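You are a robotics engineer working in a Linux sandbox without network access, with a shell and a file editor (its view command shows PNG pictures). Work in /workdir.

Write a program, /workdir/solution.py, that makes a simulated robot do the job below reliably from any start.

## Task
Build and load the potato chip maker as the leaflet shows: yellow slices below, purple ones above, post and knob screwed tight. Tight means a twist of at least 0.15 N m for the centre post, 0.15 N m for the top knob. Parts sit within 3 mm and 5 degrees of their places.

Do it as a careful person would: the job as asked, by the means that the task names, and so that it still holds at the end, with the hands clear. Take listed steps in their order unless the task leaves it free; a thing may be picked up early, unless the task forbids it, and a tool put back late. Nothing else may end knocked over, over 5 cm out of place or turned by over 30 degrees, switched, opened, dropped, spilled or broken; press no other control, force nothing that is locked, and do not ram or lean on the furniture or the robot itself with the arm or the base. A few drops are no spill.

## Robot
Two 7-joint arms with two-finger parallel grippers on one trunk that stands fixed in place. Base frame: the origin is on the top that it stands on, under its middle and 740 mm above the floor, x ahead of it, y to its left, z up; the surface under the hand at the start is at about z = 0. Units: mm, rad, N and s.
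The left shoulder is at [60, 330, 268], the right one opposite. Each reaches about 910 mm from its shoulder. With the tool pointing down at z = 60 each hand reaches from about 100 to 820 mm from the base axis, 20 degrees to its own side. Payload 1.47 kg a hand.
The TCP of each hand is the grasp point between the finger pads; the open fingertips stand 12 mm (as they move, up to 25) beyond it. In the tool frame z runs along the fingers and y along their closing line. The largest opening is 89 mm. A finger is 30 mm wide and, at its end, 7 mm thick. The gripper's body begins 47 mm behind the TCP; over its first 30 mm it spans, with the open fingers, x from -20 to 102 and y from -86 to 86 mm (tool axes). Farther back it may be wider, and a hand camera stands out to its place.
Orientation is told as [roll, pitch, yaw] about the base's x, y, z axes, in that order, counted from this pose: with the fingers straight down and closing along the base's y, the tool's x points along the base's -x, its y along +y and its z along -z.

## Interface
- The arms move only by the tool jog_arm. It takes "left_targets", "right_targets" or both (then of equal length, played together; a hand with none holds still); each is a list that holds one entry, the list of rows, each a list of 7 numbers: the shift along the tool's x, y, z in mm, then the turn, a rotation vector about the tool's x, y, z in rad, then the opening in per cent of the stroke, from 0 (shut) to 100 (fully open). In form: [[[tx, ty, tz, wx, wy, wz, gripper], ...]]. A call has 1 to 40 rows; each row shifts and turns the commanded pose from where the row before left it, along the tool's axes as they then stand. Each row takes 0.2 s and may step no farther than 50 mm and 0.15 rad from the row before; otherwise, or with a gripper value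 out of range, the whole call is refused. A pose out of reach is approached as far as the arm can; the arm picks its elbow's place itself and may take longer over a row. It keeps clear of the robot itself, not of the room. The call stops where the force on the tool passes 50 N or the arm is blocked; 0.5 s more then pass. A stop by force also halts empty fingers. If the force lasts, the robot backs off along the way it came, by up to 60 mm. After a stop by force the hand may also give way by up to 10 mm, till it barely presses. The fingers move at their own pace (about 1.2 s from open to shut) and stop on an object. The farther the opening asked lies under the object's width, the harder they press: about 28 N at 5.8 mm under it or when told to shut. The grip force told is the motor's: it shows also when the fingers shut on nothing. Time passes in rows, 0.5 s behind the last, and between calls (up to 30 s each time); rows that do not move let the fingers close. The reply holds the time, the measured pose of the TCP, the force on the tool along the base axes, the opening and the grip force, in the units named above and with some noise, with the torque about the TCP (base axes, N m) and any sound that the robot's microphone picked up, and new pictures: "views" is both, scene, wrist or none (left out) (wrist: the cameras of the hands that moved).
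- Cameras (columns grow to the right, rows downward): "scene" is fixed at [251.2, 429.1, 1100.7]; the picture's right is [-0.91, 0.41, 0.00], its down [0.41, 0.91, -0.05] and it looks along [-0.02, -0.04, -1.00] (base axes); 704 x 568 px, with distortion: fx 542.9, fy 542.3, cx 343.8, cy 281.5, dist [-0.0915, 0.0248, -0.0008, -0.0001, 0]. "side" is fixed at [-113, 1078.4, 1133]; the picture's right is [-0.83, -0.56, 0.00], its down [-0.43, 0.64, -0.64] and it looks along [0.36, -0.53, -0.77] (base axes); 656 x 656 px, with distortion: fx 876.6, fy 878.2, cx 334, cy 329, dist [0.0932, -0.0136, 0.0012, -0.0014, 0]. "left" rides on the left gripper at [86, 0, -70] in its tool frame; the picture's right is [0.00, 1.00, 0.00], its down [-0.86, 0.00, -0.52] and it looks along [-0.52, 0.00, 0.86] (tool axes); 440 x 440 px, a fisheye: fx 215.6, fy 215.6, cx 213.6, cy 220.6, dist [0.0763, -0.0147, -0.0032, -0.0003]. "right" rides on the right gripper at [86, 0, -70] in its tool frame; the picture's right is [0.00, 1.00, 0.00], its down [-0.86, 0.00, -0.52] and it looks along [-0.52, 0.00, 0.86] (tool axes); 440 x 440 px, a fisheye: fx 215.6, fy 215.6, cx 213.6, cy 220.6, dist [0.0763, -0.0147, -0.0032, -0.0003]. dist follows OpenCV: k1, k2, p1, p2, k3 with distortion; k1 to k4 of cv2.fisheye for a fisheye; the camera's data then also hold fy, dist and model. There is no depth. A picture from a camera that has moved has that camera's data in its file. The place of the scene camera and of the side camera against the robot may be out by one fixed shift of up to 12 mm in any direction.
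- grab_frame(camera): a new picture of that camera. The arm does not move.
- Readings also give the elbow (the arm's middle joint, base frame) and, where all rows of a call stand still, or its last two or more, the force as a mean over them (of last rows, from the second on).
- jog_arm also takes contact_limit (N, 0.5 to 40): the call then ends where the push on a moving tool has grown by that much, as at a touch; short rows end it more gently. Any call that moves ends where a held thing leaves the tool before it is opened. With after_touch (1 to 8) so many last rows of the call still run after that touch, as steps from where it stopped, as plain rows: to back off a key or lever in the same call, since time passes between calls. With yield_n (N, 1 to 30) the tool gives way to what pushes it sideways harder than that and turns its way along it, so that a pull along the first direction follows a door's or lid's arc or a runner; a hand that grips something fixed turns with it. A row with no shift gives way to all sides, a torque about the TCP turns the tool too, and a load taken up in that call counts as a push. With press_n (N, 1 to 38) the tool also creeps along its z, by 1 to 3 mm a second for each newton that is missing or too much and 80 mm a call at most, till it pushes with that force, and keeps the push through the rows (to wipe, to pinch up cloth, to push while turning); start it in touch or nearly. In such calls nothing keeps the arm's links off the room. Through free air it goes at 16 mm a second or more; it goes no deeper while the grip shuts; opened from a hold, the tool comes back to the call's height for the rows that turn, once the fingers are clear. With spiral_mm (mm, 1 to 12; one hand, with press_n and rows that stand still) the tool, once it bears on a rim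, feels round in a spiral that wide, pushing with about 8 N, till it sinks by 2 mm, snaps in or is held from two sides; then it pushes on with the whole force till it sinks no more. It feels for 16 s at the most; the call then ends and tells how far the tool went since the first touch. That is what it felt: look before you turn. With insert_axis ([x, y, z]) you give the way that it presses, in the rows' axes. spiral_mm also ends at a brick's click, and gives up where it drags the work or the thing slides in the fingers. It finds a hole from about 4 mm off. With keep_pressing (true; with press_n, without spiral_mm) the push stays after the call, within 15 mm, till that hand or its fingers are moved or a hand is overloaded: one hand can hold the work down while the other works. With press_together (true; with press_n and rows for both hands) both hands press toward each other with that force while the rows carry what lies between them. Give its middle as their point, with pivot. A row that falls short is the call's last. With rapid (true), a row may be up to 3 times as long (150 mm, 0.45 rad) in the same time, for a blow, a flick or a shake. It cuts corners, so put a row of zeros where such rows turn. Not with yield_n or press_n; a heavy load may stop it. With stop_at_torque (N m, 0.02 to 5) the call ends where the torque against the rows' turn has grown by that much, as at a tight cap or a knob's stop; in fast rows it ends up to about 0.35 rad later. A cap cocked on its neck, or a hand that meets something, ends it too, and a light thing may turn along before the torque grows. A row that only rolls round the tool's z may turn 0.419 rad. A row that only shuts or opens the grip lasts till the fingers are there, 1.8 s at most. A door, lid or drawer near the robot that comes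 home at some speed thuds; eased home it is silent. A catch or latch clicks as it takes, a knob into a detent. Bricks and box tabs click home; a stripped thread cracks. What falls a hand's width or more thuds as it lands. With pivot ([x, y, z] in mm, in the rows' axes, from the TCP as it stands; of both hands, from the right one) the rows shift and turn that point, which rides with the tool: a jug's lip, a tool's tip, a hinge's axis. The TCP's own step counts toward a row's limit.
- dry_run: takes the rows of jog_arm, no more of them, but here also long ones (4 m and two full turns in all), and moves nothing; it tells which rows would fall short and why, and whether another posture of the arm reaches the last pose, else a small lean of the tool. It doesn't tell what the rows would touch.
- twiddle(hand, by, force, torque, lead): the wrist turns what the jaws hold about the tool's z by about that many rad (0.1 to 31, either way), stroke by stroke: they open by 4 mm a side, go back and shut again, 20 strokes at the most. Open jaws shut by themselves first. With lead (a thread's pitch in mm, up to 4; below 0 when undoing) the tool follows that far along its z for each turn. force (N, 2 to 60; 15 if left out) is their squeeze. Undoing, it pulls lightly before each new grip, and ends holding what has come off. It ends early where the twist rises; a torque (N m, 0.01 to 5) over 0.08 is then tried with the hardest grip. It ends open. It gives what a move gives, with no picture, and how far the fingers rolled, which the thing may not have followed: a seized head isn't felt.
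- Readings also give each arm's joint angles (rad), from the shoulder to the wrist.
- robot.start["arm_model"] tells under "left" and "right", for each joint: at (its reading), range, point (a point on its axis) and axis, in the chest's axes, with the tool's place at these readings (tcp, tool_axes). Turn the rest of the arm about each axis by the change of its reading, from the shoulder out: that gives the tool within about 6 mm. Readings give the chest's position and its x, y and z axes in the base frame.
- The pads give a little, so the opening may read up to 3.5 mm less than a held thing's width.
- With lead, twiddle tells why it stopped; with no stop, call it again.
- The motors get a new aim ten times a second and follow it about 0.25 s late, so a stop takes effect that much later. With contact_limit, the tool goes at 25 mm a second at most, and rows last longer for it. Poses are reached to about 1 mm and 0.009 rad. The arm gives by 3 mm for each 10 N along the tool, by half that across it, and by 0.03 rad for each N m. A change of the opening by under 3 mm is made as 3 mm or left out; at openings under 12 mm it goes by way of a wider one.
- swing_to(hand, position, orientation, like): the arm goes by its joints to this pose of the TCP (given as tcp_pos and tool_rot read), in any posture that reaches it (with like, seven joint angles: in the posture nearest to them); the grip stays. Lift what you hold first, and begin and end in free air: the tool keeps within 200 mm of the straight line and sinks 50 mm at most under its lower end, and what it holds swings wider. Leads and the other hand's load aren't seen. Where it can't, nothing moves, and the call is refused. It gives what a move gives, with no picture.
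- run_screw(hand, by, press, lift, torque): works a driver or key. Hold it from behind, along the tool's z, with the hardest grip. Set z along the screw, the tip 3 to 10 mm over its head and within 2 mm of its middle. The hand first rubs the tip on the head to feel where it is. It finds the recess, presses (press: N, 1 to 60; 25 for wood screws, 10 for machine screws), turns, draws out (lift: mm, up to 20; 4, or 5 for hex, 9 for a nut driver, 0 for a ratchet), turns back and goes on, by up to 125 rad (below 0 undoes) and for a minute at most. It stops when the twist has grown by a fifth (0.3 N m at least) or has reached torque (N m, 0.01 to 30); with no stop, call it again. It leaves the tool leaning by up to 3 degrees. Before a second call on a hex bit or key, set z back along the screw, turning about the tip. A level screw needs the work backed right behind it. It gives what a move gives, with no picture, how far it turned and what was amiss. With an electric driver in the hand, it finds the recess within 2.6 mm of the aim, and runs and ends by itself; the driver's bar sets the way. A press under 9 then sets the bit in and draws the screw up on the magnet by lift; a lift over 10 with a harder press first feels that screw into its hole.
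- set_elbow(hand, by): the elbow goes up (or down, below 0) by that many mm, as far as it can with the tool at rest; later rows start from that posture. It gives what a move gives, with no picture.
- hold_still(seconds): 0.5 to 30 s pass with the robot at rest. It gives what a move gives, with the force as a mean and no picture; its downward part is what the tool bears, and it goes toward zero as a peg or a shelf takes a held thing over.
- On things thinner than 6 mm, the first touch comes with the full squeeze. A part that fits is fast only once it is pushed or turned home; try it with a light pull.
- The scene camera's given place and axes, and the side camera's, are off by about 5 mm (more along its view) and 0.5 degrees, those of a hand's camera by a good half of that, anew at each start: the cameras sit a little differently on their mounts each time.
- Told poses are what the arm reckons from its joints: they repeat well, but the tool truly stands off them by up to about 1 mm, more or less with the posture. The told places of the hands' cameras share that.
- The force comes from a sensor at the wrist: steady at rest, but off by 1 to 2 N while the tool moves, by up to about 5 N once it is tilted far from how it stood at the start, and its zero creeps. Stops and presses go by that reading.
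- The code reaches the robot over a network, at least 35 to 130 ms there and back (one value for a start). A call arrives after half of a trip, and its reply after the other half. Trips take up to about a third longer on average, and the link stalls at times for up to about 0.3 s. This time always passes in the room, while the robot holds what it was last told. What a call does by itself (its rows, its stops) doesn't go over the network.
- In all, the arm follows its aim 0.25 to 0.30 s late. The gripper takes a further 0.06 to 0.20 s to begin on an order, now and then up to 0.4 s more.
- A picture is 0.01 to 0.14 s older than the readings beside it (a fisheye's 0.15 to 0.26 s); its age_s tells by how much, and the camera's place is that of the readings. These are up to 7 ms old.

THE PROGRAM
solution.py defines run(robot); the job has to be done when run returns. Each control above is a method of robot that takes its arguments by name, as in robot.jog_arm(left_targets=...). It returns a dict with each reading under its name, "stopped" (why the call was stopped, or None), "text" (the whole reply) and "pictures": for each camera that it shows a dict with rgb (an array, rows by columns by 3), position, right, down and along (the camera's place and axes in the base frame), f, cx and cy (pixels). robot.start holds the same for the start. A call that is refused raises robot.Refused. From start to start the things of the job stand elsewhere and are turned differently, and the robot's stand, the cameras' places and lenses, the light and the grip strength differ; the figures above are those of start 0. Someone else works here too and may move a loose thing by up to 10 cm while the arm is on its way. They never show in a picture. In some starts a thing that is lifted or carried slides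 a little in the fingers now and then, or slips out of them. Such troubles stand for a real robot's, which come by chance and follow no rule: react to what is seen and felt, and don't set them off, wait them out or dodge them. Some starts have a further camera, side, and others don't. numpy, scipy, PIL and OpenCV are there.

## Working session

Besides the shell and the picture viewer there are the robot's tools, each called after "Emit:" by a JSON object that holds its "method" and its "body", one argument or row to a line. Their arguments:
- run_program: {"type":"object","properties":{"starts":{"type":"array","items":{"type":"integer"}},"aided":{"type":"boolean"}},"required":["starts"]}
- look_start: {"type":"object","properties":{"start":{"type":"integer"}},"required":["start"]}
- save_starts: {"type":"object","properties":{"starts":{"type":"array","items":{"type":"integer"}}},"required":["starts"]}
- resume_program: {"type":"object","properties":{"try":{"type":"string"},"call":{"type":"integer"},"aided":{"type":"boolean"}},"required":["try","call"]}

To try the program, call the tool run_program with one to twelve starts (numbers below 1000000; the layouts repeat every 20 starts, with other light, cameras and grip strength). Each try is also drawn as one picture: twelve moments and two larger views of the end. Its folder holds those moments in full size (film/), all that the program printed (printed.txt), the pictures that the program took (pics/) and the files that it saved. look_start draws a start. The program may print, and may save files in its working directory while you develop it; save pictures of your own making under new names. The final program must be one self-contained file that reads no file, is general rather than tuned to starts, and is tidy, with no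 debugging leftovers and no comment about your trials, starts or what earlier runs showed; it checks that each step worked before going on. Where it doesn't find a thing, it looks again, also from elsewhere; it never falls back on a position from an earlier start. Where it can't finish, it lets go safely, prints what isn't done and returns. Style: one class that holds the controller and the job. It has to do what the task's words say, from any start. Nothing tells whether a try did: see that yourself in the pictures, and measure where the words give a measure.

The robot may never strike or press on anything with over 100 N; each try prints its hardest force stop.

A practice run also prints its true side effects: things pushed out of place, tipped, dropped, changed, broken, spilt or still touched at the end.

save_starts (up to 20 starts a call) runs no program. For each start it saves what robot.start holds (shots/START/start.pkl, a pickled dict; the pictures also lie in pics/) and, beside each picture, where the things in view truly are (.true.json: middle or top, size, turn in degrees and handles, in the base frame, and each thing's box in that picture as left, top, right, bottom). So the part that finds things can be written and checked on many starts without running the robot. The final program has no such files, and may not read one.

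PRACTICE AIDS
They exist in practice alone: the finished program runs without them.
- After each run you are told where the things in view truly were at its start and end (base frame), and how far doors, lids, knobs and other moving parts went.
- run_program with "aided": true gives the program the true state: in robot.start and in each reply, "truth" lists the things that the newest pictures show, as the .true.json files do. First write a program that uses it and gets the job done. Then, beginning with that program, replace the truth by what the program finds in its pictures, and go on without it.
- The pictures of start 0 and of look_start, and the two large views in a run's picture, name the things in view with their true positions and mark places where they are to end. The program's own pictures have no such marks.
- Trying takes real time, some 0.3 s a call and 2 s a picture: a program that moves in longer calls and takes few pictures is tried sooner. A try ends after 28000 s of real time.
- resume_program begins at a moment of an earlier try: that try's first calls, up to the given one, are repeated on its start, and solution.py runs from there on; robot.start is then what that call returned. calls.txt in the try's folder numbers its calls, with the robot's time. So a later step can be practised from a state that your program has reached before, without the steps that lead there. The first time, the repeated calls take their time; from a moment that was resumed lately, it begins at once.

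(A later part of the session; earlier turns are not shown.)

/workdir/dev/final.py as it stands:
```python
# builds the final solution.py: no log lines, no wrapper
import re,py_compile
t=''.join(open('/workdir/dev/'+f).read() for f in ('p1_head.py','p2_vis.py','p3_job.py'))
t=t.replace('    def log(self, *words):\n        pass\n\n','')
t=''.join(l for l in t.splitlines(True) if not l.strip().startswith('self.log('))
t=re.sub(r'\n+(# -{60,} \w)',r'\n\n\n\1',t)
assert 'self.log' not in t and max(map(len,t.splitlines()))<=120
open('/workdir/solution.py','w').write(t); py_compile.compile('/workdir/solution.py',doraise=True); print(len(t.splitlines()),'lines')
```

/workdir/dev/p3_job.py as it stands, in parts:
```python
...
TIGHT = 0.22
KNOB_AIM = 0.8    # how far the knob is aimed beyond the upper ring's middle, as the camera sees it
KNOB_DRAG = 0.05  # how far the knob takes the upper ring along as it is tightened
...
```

```bash
cd /workdir; sed -n 1050,1580p solution.py
```

```text
    def survey_rack(self):
        """Sees which slice stands in which slot of the rack."""
        self.stock = {}
        for _ in range(2):
            view = self.overlook(at_height(self.place("rack")[0], TRAVEL_Z), -20, ("left",))
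            if self.confirm([view], "rack"):
                break
        self.stock = slices_in(view, self.known["rack"])

    # ------------------------------------------------------------ holding

    def holds(self, hand, width):
        """Whether the fingers rest on something that wide; the force of a light pinch tells too little."""
        pressing = self.opening[hand] > 0 or self.state[hand + "_gripper_force"] > 3
        return pressing and max(width - 5.5, 0.8) < self.width(hand) < width + 2

    def check_hold(self, seen=True):
        held = self.held
        if held and not (seen and self.holds(held.hand, held.width)):
            self.held, self.lost[held.kind] = None, self.tool(held.hand)[0]
            raise RuntimeError(f"the {name_of(held.kind)} slipped out of the fingers")

    def take_hold(self, hand, kind, pose, width):
        """Checks that the closed fingers have a thing, and notes how it sits in them."""
        if not self.holds(hand, width):
            raise RuntimeError(f"the fingers missed the {name_of(kind)}")
        self.lost.pop(kind, None)
        position, axes = compose(invert(self.tool(hand)), pose)
        self.held = SimpleNamespace(hand=hand, kind=kind, width=width, pose=(position * [1, 0, 1], axes),
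                                    origin=self.held.origin if self.held else pose)

    def grab(self, hand, kind, pose, grasp):
        """From above a thing: goes down round it, grips it and lifts it."""
        self.settle(hand, raised(grasp, 30))
        if self.feel(hand, grasp, 5) > 2.5:
            raise RuntimeError(f"the fingers met something on their way round the {name_of(kind)}")
        self.set_fingers(hand, 0.0)
        self.take_hold(hand, kind, pose, GRIPS[kind].width)
        self.rise(hand, 35)

    def let_go(self):
        held, self.held = self.held, None
        self.set_fingers(held.hand, max(GRIPS[held.kind].opening, held.width + 4))
        self.rise(held.hand, GRIPS[held.kind].hover + 5)

    def carrying(self, pose):
        """The tool pose that brings the held thing to a pose."""
        return compose(pose, invert(self.held.pose))

    def inspect_hold(self, view):
        """Sees whether the held part has shifted in the fingers, then masks it in the view."""
        held, tool = self.held, self.tool(self.held.hand)
        before = compose(tool, held.pose)
        if held.kind == "ring":
            seen, bodies = fit_ring(view, before, [2, 2, 3, 0.03, 0.03, 0.05]), [cylinder(RING_R + 2, 0, SLOT_H)]
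        else:
            pads = compose(tool, upright(PADS))
            inner = compose(invert(pads), before)
            outline, bodies = placed(solid_outline(held.kind), inner), SOLIDS[held.kind][1]
            play = 0.0 if held.kind in COLOURS else 2.0  # a slice's rim is held by the very fingertips
            seen = fit([view], outline, pads, [2, 0.2, play, 0.01, 0.05, 0], (8, 5, 3, 2))
            seen.pose = compose(seen.pose, inner)
        gripped = GRIPS[held.kind].at * UP
        shift, turn = apply(seen.pose, gripped) - apply(before, gripped), turn_between(before[1], seen.pose[1])
        self.check_hold(seen.match > 0.3 or self.opening[held.hand] == 0)
        if seen.match > 0.55:
            shifted = np.linalg.norm(shift) > 2.5 or flat(turn) > 0.06
            held.pose = compose(invert(tool), seen.pose) if shifted else spun(held.pose, turn[2])
        for body in bodies:
            paint(view, view.free, apply(compose(tool, held.pose), body), 0)

    def take(self, kind, goal):
        """Picks up a standing part in a way that can bring it to a goal."""
        grip, pose = GRIPS[kind], self.place(kind)

        def arrival(hand):
            costs = self.strain(hand, grasps(kind, goal)).reshape(len(grip.leans), -1)
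            return np.repeat(costs.min(1), len(grip.turns))

        hand, index = self.easiest(grasps(kind, pose), extra=arrival)
        self.opening[hand] = grip.opening
        views = []
        if kind != "ring":
            asides = [raised(grasps(kind, spun(pose, turn))[index], 110) for turn in (-1.5, 1.5, -0.7, 0.7, 0)]
            self.go(hand, asides[self.easiest(asides, (hand,), lambda _: [0, 0, 3, 3, 9])[1]])
            views.append(self.look(hand))
        self.go(hand, raised(grasps(kind, pose)[index], grip.hover))
        if not self.confirm(views + [self.look(hand)], kind):
            raise RuntimeError(f"the {kind} was moved")
        pose = self.known.pop(kind)
        self.grab(hand, kind, pose, grasps(kind, pose)[index])

    def take_slice(self, colour):
        """Takes the next slice from the rack, or strikes it off the stock if it is not in its slot."""
        hand, rack = "left", self.place("rack")
        k = max((k for k in self.stock if self.stock[k] == colour), key=lambda k: compose(rack, RACK_SLOTS[k])[0][0])
        pose = compose(rack, RACK_SLOTS[k])
        _, index = self.easiest(grasps(colour, pose), (hand,))
        aside = compose(pose, upright([0, 50 * np.sign(pose[1][0, 1]), 35]))
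        self.opening[hand] = SLICE_GRIP.opening
        self.go(hand, grasps(colour, aside)[index])
        view = self.look(hand)
        if not self.confirm([view], "rack"):
            raise RuntimeError("the rack was moved")
        pose = compose(self.known["rack"], RACK_SLOTS[k])
        seen = fit([view], slotted_outline(colour), pose, [2, 1, 0.3, 0.01, 0, 0.02], (6, 4, 3, 2))
        del self.stock[k]
        if seen.match > 0.3:
            pose = at_height(seen.pose[0], RACK_SLICE_Z), pose[1]
            self.grab(hand, colour, pose, grasps(colour, pose)[index])

    def put_back(self):
        """Lowers the held thing where it was picked up, and lets go once it rests."""
        if self.held:
            hand, origin = self.held.hand, self.held.origin
            poses = [self.carrying(origin)] + [(origin[0], tool_axes(yaw)) for yaw in ALL_ROUND]
            pose = poses[self.easiest(poses, (hand,), lambda _: [0] + [6] * len(ALL_ROUND))[1]]
            self.go(hand, raised(pose, 80))
            self.lower(hand, raised(pose, -3), 4, 3.0)
            self.let_go()

    # ------------------------------------------------------------ fetching what has fallen

    def standing(self):
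        """The bodies of the slices in their slots, and of the post and knob on their threads."""
        things = [(colour, compose(self.place("rack"), RACK_SLOTS[k])) for k, colour in self.stock.items()]
        things += [(COLOURS[tier], self.slot(tier, k)) for tier in (0, 1) for k in self.filled[tier]]
        things += [(kind, self.on_axis(SEAT_Z[kind])) for kind in self.gaps]
        return [apply(pose, body) for kind, pose in things for body in SOLIDS[kind][1]]

    def clutter(self):
        """Points on all that is known to stand on the worktop."""
        points = self.standing() + [apply(self.on_axis(0), circle(DISH_RIM * UP, DISH_R - 1, 200)[0])]
        if "rack" in self.known:
            points.append(apply(self.known["rack"], sheet(*RACK_HALF, RACK_H)))
        for tier in range(len(self.rings)):
            points += [apply(self.slot(tier, k), sheet(26, 5, SLOT_H - PLATE_H - SLICE_R)) for k in range(6)]
            points += [apply(self.on_axis(RING_Z[tier]), circle(UP, radius, 150)[0]) for radius in range(76, 15, -6)]
        return np.vstack(points)

    def rests(self, body):
        """Whether there is something for a body to rest on, as there is not for one printed on the leaflet."""
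        lowest = body[np.argmin(body[:, 2])]
        on_rack = "rack" in self.known and all(np.abs(apply(invert(self.known["rack"]), lowest))[:2] - 20 < RACK_HALF)
        return lowest[2] < 9 or on_rack or flat(lowest - self.on_axis(0)[0]) < DISH_R + 20

    def find_stray(self, kind, first_sight=True):
        """Looks from all sides, first where it went missing, for a thing in any pose."""
        dish = self.on_axis(0)[0]
        first, places = self.lost.get(kind, dish), [np.array([300.0, y, 0]) for y in dish[1] + LOOKOUTS]
        nearest = np.clip(first, places[0] - [40, 0, 0], places[-1] + [100, 0, 0])
        for near in [nearest, *sorted(places, key=lambda at: flat(at - first))]:
            poses = [(at_height(near, TRAVEL_Z), tool_axes(yaw + 0.2 * self.tries)) for yaw in ALL_ROUND]
            hand, index = self.easiest(poses, extra=lambda one: flat(near - SHOULDER[one]) / 300 + (one in self.parked))
            self.opening[hand] = STROKE
            views = []
            for pose in (poses[(index + turn) % 12] for turn in (-3, 0, 3)):
                if np.isfinite(self.strain(hand, [pose])[0]):
                    self.go(hand, pose)
                    views.append(self.look(hand))
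            for view, body in itertools.product(views, self.standing()):
                paint(view, view.free, swollen(body, 2.0), 0)
            if kind == "ring":
                seats = [self.on_axis(z)[0] for z in RING_Z[:len(self.rings)]]
                fits = [one for z in (3, 18, 40, RING_Z[1]) for one in find_rings(views, near + z * UP, 190, 0.15)
                        if all(np.linalg.norm(one.pose[0] - seat) > 15 for seat in seats)]
                fits = sorted(best_first(fits, 0.4, 0.6), key=lambda one: flat(one.pose[0] - first))
            else:
                fits = find_fallen(views, kind, near, 190)
            fits = [one for one in fits if kind == "ring" or self.rests(apply(one.pose, SOLIDS[kind][1][0]))]
            if fits:
                self.lost[kind] = fits[0].pose[0]
                if first_sight and flat(fits[0].pose[0] - near) > 100:
                    return self.find_stray(kind, first_sight=False)
                return fits[0].pose, views
        raise RuntimeError(f"the {name_of(kind)} is nowhere to be seen")

    def pick_up(self, kind, pose, views):
        """Picks up a fallen thing: a slice by its faces or else its rim, a post or knob if possible by its foot."""
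        def cost(thing, tool, width):
            above, beside = (in_the_way(raised(tool, by), max(width + 6, 22), clutter) for by in (30, 2))
            awkward = 2 * (thing[1][:, 2] @ tool[1][:, 0] > 0.3) + 5 * covers_top(thing, tool)
            repeats = sum(np.interp(tool[1][:, 0] @ axes[:, 0], [0, 0.97, 1], [0, 2, 6]) for _, axes in self.spent)
            return np.inf if above else 2 * np.sqrt(beside) + width / 10 + awkward + repeats

        clutter = self.clutter()
        ground = max(clutter[np.linalg.norm(clutter - pose[0], axis=1) < 7, 2], default=0.0)
        options = fallen_grasps(kind, raised(pose, max(ground + SLICE_T / 2 - pose[0][2], 0)))
        costs = np.array([cost(*option) for option in options])
        hand, index = self.easiest([tool for _, tool, _ in options], extra=lambda one: costs + (one in self.parked))
        thing, tool, width = options[index]
        self.spent.append(tool)
        self.opening[hand] = max(width + 6, 22)
        self.go(hand, raised(tool, 45))
        seen = fit([*views, self.look(hand)], solid_outline(kind), thing, [3, 3, 3, 0, 0, 0])
        thing, tool = seen.pose, (tool[0] + seen.pose[0] - thing[0], tool[1])
        if width == SLICE_T:
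            self.grab(hand, kind, thing, tool)
        else:
            self.settle(hand, raised(tool, 35))
            if kind in COLOURS:
                thing = self.pinch_rim(hand, kind, thing, tool)
            else:
                self.touch_down(hand, kind, tool)
                self.set_fingers(hand, 0.0)
            self.take_hold(hand, kind, thing, width)
            self.rise(hand, 45)
            self.inspect_hold(self.look(hand))
        self.spent.clear()

    def touch_down(self, hand, kind, tool):
        """Lowers the open fingers round a lying thing until they touch what it lies on."""
        if self.feel(hand, raised(tool, 8), 3) < 2:
            self.settle(hand, raised(tool, 8))
        left = self.feel(hand, raised(tool, -5), 3, 1.0)
        if left > max(7, 6 + self.tries):
            raise RuntimeError(f"the fingers met something on their way round the {name_of(kind)}")

    def pinch_rim(self, hand, colour, pose, tool):
        """Lifts a slice a little by its rim, lightly since a firm squeeze there breaks it; gives its pose."""
        for opening in 2 * SLICE_R - np.array([0.7, 0.9, 0.9, 0.9, 1.3]):
            self.touch_down(hand, colour, tool)
            self.rise(hand, tip_length(opening) - tip_length(self.width(hand)) + 0.3)
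            self.set_fingers(hand, opening)
            lift = 8 + self.feel(hand, raised(self.tool(hand), 8), 5)
            view = self.look(hand)
            lying, lifted = (fit([view], solid_outline(colour), raised(pose, by), [1, 1, 1, 0.05, 0, 0], (4, 3, 2))
                             for by in (0, lift))
            if lifted.match > lying.match + 0.1:
                return lifted.pose
            self.set_fingers(hand, 2 * SLICE_R + 6)
            if lying.match < 0.4:
                break
        raise RuntimeError("the fingers missed the slice's rim")

    def hand_over(self):
        """Passes a thing that is held sideways to the other hand, which takes it by its top."""
        giver, kind, top = self.held.hand, self.held.kind, self.held.pose[1][:, 2]
        if top[2] < -0.6:
            return
        taker, lean = OTHER[giver], np.arctan2(top[0], -top[2]) / 2
        axes = tool_axes(bearing(SHOULDER[taker] - SHOULDER[giver]) + np.pi * (lean > 0), lean)
        self.go(giver, (MEETING - axes @ self.held.pose[0], axes))
        self.inspect_hold(self.look(giver))
        thing = compose(self.tool(giver), self.held.pose)
        if kind in COLOURS:  # the closing fingers are to push it into the other hand rather than out of it
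            thing = thing[0] - 2 * axes[:, 2], thing[1]
        options = [backed(grasp, 10 * (kind == "knob")) for grasp in grasps(kind, thing, (0,))]
        grasp = options[self.easiest(options, (taker,), lambda _: [4 * axes[2, 0] for _, axes in options])[1]]
        self.unpark(taker)
        self.set_fingers(taker, GRIPS[kind].opening)
        self.swing(taker, backed(grasp, GRIPS[kind].hover + 25))
        self.settle(taker, backed(grasp, 30))
        self.feel(taker, grasp, 3)
        if np.linalg.norm(self.tool(taker)[0] - grasp[0]) > 4:
            raise RuntimeError(f"the fingers met something on their way round the {name_of(kind)}")
        self.set_fingers(taker, 0.0)
        self.take_hold(taker, kind, thing, GRIPS[kind].width)
        self.set_fingers(giver, self.width(giver) + 16)
        self.move(giver, backed(self.tool(giver), 80), 20.0)

    def fetch(self, kind, goal):
        """Gets hold of a part by its top, wherever it stands or lies."""
        if not self.held and kind in self.lost:
            pose, views = self.find_stray(kind)
            if slant(pose[1][:, 2]) < 0.6:
                self.known[kind] = pose if kind == "ring" else upright(pose[0])
                del self.lost[kind]
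            elif slant(pose[1][:, 2]) < 2.2:
                self.pick_up(kind, pose, views)
            else:
                raise RuntimeError(f"the {kind} lies upside down")
        if not self.held:
            self.take(kind, goal)
        elif self.held.pose[1][2, 2] > -0.6 and covers_top(self.held.pose, upright([0, 0, 0])):
            axes = self.held.origin[1]
            self.held.origin = self.clearing + POST_R * UP - POST_H / 2 * axes[:, 2], axes
            self.lost[kind] = self.clearing
            self.put_back()
            raise RuntimeError(f"the {kind} had to be laid aside for a better grip")
        self.hand_over()

    # ------------------------------------------------------------ assembling

    def hover(self, height, yaws):
        """Brings the held part above a height on the dish's axis and looks at both; gives the yaw that it took."""
        hand = self.held.hand
        tools = [self.carrying(self.on_axis(height + 23, yaw)) for yaw in yaws]
        index = self.easiest(tools, (hand,))[1]
        self.go(hand, tools[index])
        view = self.look(hand)
        self.inspect_hold(view)
        if self.held.kind == "knob":
            self.see_ring(view)
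        elif not self.confirm([view], "dish"):
            raise RuntimeError("the dish was moved")
        return yaws[index]

    def touch_tip(self, tip, yaws):
        """Feels for a stud's tip with the held part's foot, beside its bore; gives the tool's height there."""
        held, yaw = self.held, self.hover(tip, yaws)
        beside = compose(self.carrying(self.on_axis(tip, yaw)), upright([0, 8, 0]))
        self.move(held.hand, raised(beside, 20))
        slid = self.lower(held.hand, raised(beside, -8), 4, 1.5) - 8
        height = self.tool(held.hand)[0][2]
        self.rise(held.hand, 15)
        if slid < -6:
            raise RuntimeError(f"the stud is not felt under the {held.kind}")
        if abs(slid) > 2.5:
            held.pose = compose(invert(beside), raised(compose(beside, held.pose), -slid))
        return height

    def slip_on(self, tier, yaws, depth):
        """Lowers the held part over a tier's stud, and lets go once it is felt to have sunk by about that depth."""
        hand, tip = self.held.hand, RING_Z[tier] + STUD_H
        height = self.touch_tip(tip, yaws) - depth
        for nudge in NUDGES:
            yaw = self.hover(tip, yaws)
            position, axes = self.carrying(compose(self.on_axis(tip, yaw), upright(nudge)))
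            seat = at_height(position - KNOB_AIM * (self.held.kind == "knob") * axes[:, 0], height), axes
            self.settle(hand, raised(seat, depth + 3))
            left = self.lower(hand, raised(seat, -3), 4, max(depth / 12, 1)) - 3
            if left < min(depth / 4, 2.5):
                self.let_go()
                return yaw
            self.rise(hand, max(depth - left, 0) + 10)
        raise RuntimeError(f"the {self.held.kind} does not go onto its stud")

    def put_ring(self, tier):
        """Puts a ring on its stud; the upper one with its slots above those of the lower one."""
        if len(self.rings) == tier:
            yaw = self.rings[0] + KNOB_DRAG if tier else bearing(self.on_axis(0)[0] - SHOULDER["left"]) + SIXTH / 2
            self.fetch("ring", self.on_axis(RING_Z[tier], yaw))
            self.clearing = self.held.origin[0]
            self.rings.append(self.slip_on(tier, yaw + np.arange(6) * SIXTH, STUD_H))
        self.survey_ring(tier)
        if tier and abs(wrap(self.rings[1] - self.rings[0] - KNOB_DRAG, SIXTH)) > 0.035 and self.tries < 4:
            self.known["ring"] = self.on_axis(RING_Z[1], self.rings.pop())
            raise RuntimeError("the upper ring has turned on its stud")

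    def slot_grasps(self, tier, k):
        return grasps(COLOURS[tier], self.slot(tier, k), SLICE_GRIP.leans[:5])

    def reach_slot(self, hand, tier, k):
        """Goes above a ring's slot and looks; gives the view and the grasp of a slice in that slot."""
        index = self.easiest(self.slot_grasps(tier, k), (hand,))[1]
        self.go(hand, raised(self.slot_grasps(tier, k)[index], 50))
        view = self.look(hand)
        self.see_ring(view)
        return view, self.slot_grasps(tier, k)[index]

    def put_slice(self, tier):
        """Stands the held slice in an empty slot, on the side of its arm if that goes."""
        hand = self.held.hand
        empty = sorted(set(range(6)) - self.filled[tier], key=lambda k: flat(self.slot(tier, k)[0] - SHOULDER[hand]))
        empty = [k for k in empty if np.isfinite(self.strain(hand, self.slot_grasps(tier, k)).min())] or empty
        k = empty[self.tries // 2 % len(empty)]
        view, grasp = self.reach_slot(hand, tier, k)
        tool = self.tool(hand)
        middle = held_middle(view, tool, apply(tool, self.held.pose[0]), COLOURS[tier])
        seat = self.slot(tier, k)[0] - grasp[1] @ apply(invert(tool), middle), grasp[1]
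        self.settle(hand, raised(seat, 17))
        left = self.lower(hand, seat, 3, 2.0)
        if left > min(6 + self.tries, 10):
            raise RuntimeError("the slice did not go into its slot")
        self.let_go()
        self.filled[tier].add(k)

    def straighten(self, tier, k):
        """Pinches a slice that leans in its slot upright."""
        hand = "left"
        self.opening[hand] = SLICE_GRIP.opening
        grasp = raised(self.reach_slot(hand, tier, k)[1], 4)
        self.settle(hand, raised(grasp, 22))
        if self.feel(hand, grasp, 3) < 3:
            self.settle(hand, grasp)
            self.set_fingers(hand, 0.0)
            self.set_fingers(hand, SLICE_GRIP.opening)
        self.rise(hand, 50)

    def load(self, tier):
        """Sees to it that an upright slice of its colour stands in each slot of a ring."""
        colour, leaning = COLOURS[tier], []
        if not self.held:
            leaning = self.survey_ring(tier)
        if not self.held and len(self.filled[tier]) < 6:
            self.survey_rack()
        while empty := 6 - len(self.filled[tier]):
            stocked = list(self.stock.values()).count(colour)
            if self.held:
                self.hand_over()
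                self.put_slice(tier)
                if empty == 1:
                    leaning = self.survey_full(tier)
            elif stocked >= empty or stocked and self.tries > 2:
                self.take_slice(colour)
            else:
                self.pick_up(colour, *self.find_stray(colour))
        for _ in range(3):
            for k in leaning:
                self.straighten(tier, k)
            leaning = leaning and self.survey_full(tier)

    def survey_full(self, tier):
        leaning = self.survey_ring(tier)
        if len(self.filled[tier]) < 6:
            raise RuntimeError(f"a {COLOURS[tier]} slice is not in its slot")
        return leaning

    def see_on_thread(self, hand, kind):
        """From above: where the foot of the post or knob is on the dish's axis."""
        view = self.look(hand)
        if not self.confirm([view], "dish"):
            raise RuntimeError("the dish was moved")
        seen = best(fit([view], solid_outline(kind), self.on_axis(SEAT_Z[kind] + gap), [0.3, 0.3, 3, 0.005, 0.005, 0])
                    for gap in (0, THREAD[kind]))
        if seen.match < 0.5:
            if seen.match < 0.15 + 0.2 * self.tries and self.gaps[kind] == THREAD[kind]:
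                del self.gaps[kind]
                self.lost[kind] = seen.pose[0]
            raise RuntimeError(f"the {kind} is not on its thread")
        return seen.pose[0]

    def straddle(self, hand, kind, yaw):
        """Puts the open fingers round the post or knob; gives its foot, seen close up from two sides."""
        def grasp(foot, turn):
            return raised(grasps(kind, upright(foot, turn))[0], 3)

        self.opening[hand] = GRIPS[kind].opening
        self.go(hand, grasp(self.on_axis(SEAT_Z[kind] + GRIPS[kind].hover + 6)[0], yaw - np.pi / 2))
        foot = at_height(self.see_on_thread(hand, kind), SEAT_Z[kind] + self.gaps[kind])
        if self.feel(hand, grasp(foot, yaw - np.pi / 2), 5) > 2.5:
            raise RuntimeError(f"the fingers met something on their way round the {kind}")
        for turn in (yaw - np.pi / 2, yaw):
            self.move(hand, grasp(foot, turn))
            seen = fit([self.look(hand)], solid_outline(kind), upright(foot, turn), [2, 2, 2, 0, 0, 0])
            across = heading(turn + np.pi / 2)
            foot = foot + across * (across @ (seen.pose[0] - foot))
        return foot

    def screw_on(self, kind):
        """Sets the post or knob on its thread, and turns it until two grips running find it tight."""
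        if kind not in self.gaps:
            self.fetch(kind, self.on_axis(SEAT_Z[kind]))
            self.slip_on(len(self.gaps), ALL_ROUND, STUD_H - HUB_H - THREAD[kind])
            self.gaps[kind] = THREAD[kind]
        hand, _ = self.easiest(grasps(kind, self.on_axis(SEAT_Z[kind]), (0,)))
        yaw = bearing(self.on_axis(0)[0] - SHOULDER[hand]) - np.pi / 2
        middle, stops = self.straddle(hand, kind, yaw), 0
        for _ in range(24):
            self.settle(hand, grasps(kind, upright(at_height(middle, SEAT_Z[kind] + self.gaps[kind]), yaw))[0])
            self.set_fingers(hand, 0.0)
            if not self.holds(hand, GRIPS[kind].width):
                raise RuntimeError(f"the fingers missed the {kind}")
            # Near the seat: slowly, and pressing harder, so that the dish does not turn along.
            near, before = stops or self.gaps[kind] < PITCH[kind] * 0.75, self.tool(hand)
            rolls = [0] * 4 + [0.025 if stops else 0.055] * 36 if near else [np.pi / 20] * 20
            stopped = self.jog(hand, np.outer(rolls, np.eye(6)[5]), press_n=9 if near else 3, stop_at_torque=TIGHT)
            rolled = wrap(turn_between(before[1], self.tool(hand)[1])[2] - 2) + 2
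            middle = (apply(before, PADS) + apply(self.tool(hand), PADS)) / 2
            self.gaps[kind] = max(self.gaps[kind] - PITCH[kind] * rolled / (2 * np.pi), 0.0)
            self.set_fingers(hand, GRIPS[kind].width + 10)
            stops = stops + 1 if stopped and "torque" in stopped else 0
            if stops == 2:
                break
            self.jog(hand, [[0, 0, -8, 0, 0, 0]] + [[0, 0, 0, 0, 0, -rolled / 8]] * 8)
        self.rise(hand, GRIPS[kind].hover)
        self.gaps[kind] = max(self.see_on_thread(hand, kind)[2] - SEAT_Z[kind], 0.0)
        if stops < 2 or self.gaps[kind] > 2.6:
            raise RuntimeError(f"the {kind} is not tight on its seat")

    # ------------------------------------------------------------ the whole job

    def back_off(self):
        """After a setback: frees the fingers that carry nothing, and draws the hands back."""
        for hand in HANDS:
            tool, carries = self.tool(hand), self.held and self.held.hand == hand
            if not carries and self.opening[hand] < self.width(hand) - 1:
                self.set_fingers(hand, self.width(hand) + 8)
            if tool[0][2] < TRAVEL_Z - 5:
                self.rise(hand, 50)
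            elif not carries and slant(-tool[1][:, 2]) > 0.5 and np.linalg.norm(tool[0] - MEETING) < 80:
                self.move(hand, backed(tool, 80), 20.0)
            elif len(self.barred[hand]) > 1 and hand not in self.parked:
                self.travel(hand, HOME[hand])

    def attempt(self, step, *arguments):
        """Tries a step until it works or keeps failing without progress; tells whether it worked."""
        self.failures.clear()
        while True:
            try:
                step(*arguments)
                return True
            except (RuntimeError, self.robot.Refused) as trouble:
                print(f"Setback: {trouble}.")
                with suppress(RuntimeError, self.robot.Refused):
                    self.back_off()
                self.failures[sum(map(len, self.filled))] += 1
                if self.tries > 6:
                    return False

    def plan(self):
        return [("calibrating the left camera", self.calibrate, "left"),
                ("calibrating the right camera", self.calibrate, "right"),
                ("putting the lower ring on", self.put_ring, 0),
                ("loading the yellow slices", self.load, 0),
                ("screwing the centre post tight", self.screw_on, "post"),
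                ("checking the yellow slices", self.load, 0),
                ("putting the upper ring on", self.put_ring, 1),
                ("screwing the top knob tight", self.screw_on, "knob"),
                ("loading the purple slices", self.load, 1)]

    def run(self):
        """Does the steps in their order; ends with empty hands clear of the work, whatever happens."""
        steps = self.plan()
        try:
            while steps and self.attempt(*steps[0][1:]):
                steps.pop(0)
        finally:
            self.attempt(self.put_back)
            for hand in HANDS:
                self.attempt(self.park, hand)
            if steps:
                print(f"Not done: {', '.join(name for name, _, _ in steps)}.")


def run(robot):
    ChipMaker(robot).run()
```

```bash
cd /workdir; sed -i 's/^KNOB_AIM = 0.8 /KNOB_AIM = 0.6 /' dev/p3_job.py; python3 dev/final.py && cp solution.py dev/final_v3.py; grep -n "KNOB_AIM" solution.py; cat dev/res.py | head -60
```

```text
1577 lines
686:KNOB_AIM = 0.6    # how far the knob is aimed beyond the upper ring's middle, as the camera sees it
1369:            seat = at_height(position - KNOB_AIM * (self.held.kind == "knob") * axes[:, 0], height), axes
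# res.py run call "step what" [nsteps] [extra hook file defining dev_more(job)]
import sys,base64,os
run,call,step=sys.argv[1:4]; n=int(sys.argv[4]) if len(sys.argv)>4 else 99
blob=base64.b64encode(open(f'/workdir/runs/{run}/s{int(call):03d}.pkl','rb').read()).decode()
t=f'''
def dev_hook(job):
    import base64
    job.__dict__.update(pickle.loads(base64.b64decode("{blob}")))
    plan=job.plan(); i=[f"{{p[-2].__name__}} {{p[-1]}}" for p in plan].index("{step}")
    job.plan=lambda: plan[i:i+{n}]
    if 'dev_more' in globals(): dev_more(job)
'''+(open(sys.argv[5]).read() if len(sys.argv)>5 else '')
open('/workdir/dev/_res.py','w').write(t); os.system('/workdir/dev/mk.sh _res.py')
```

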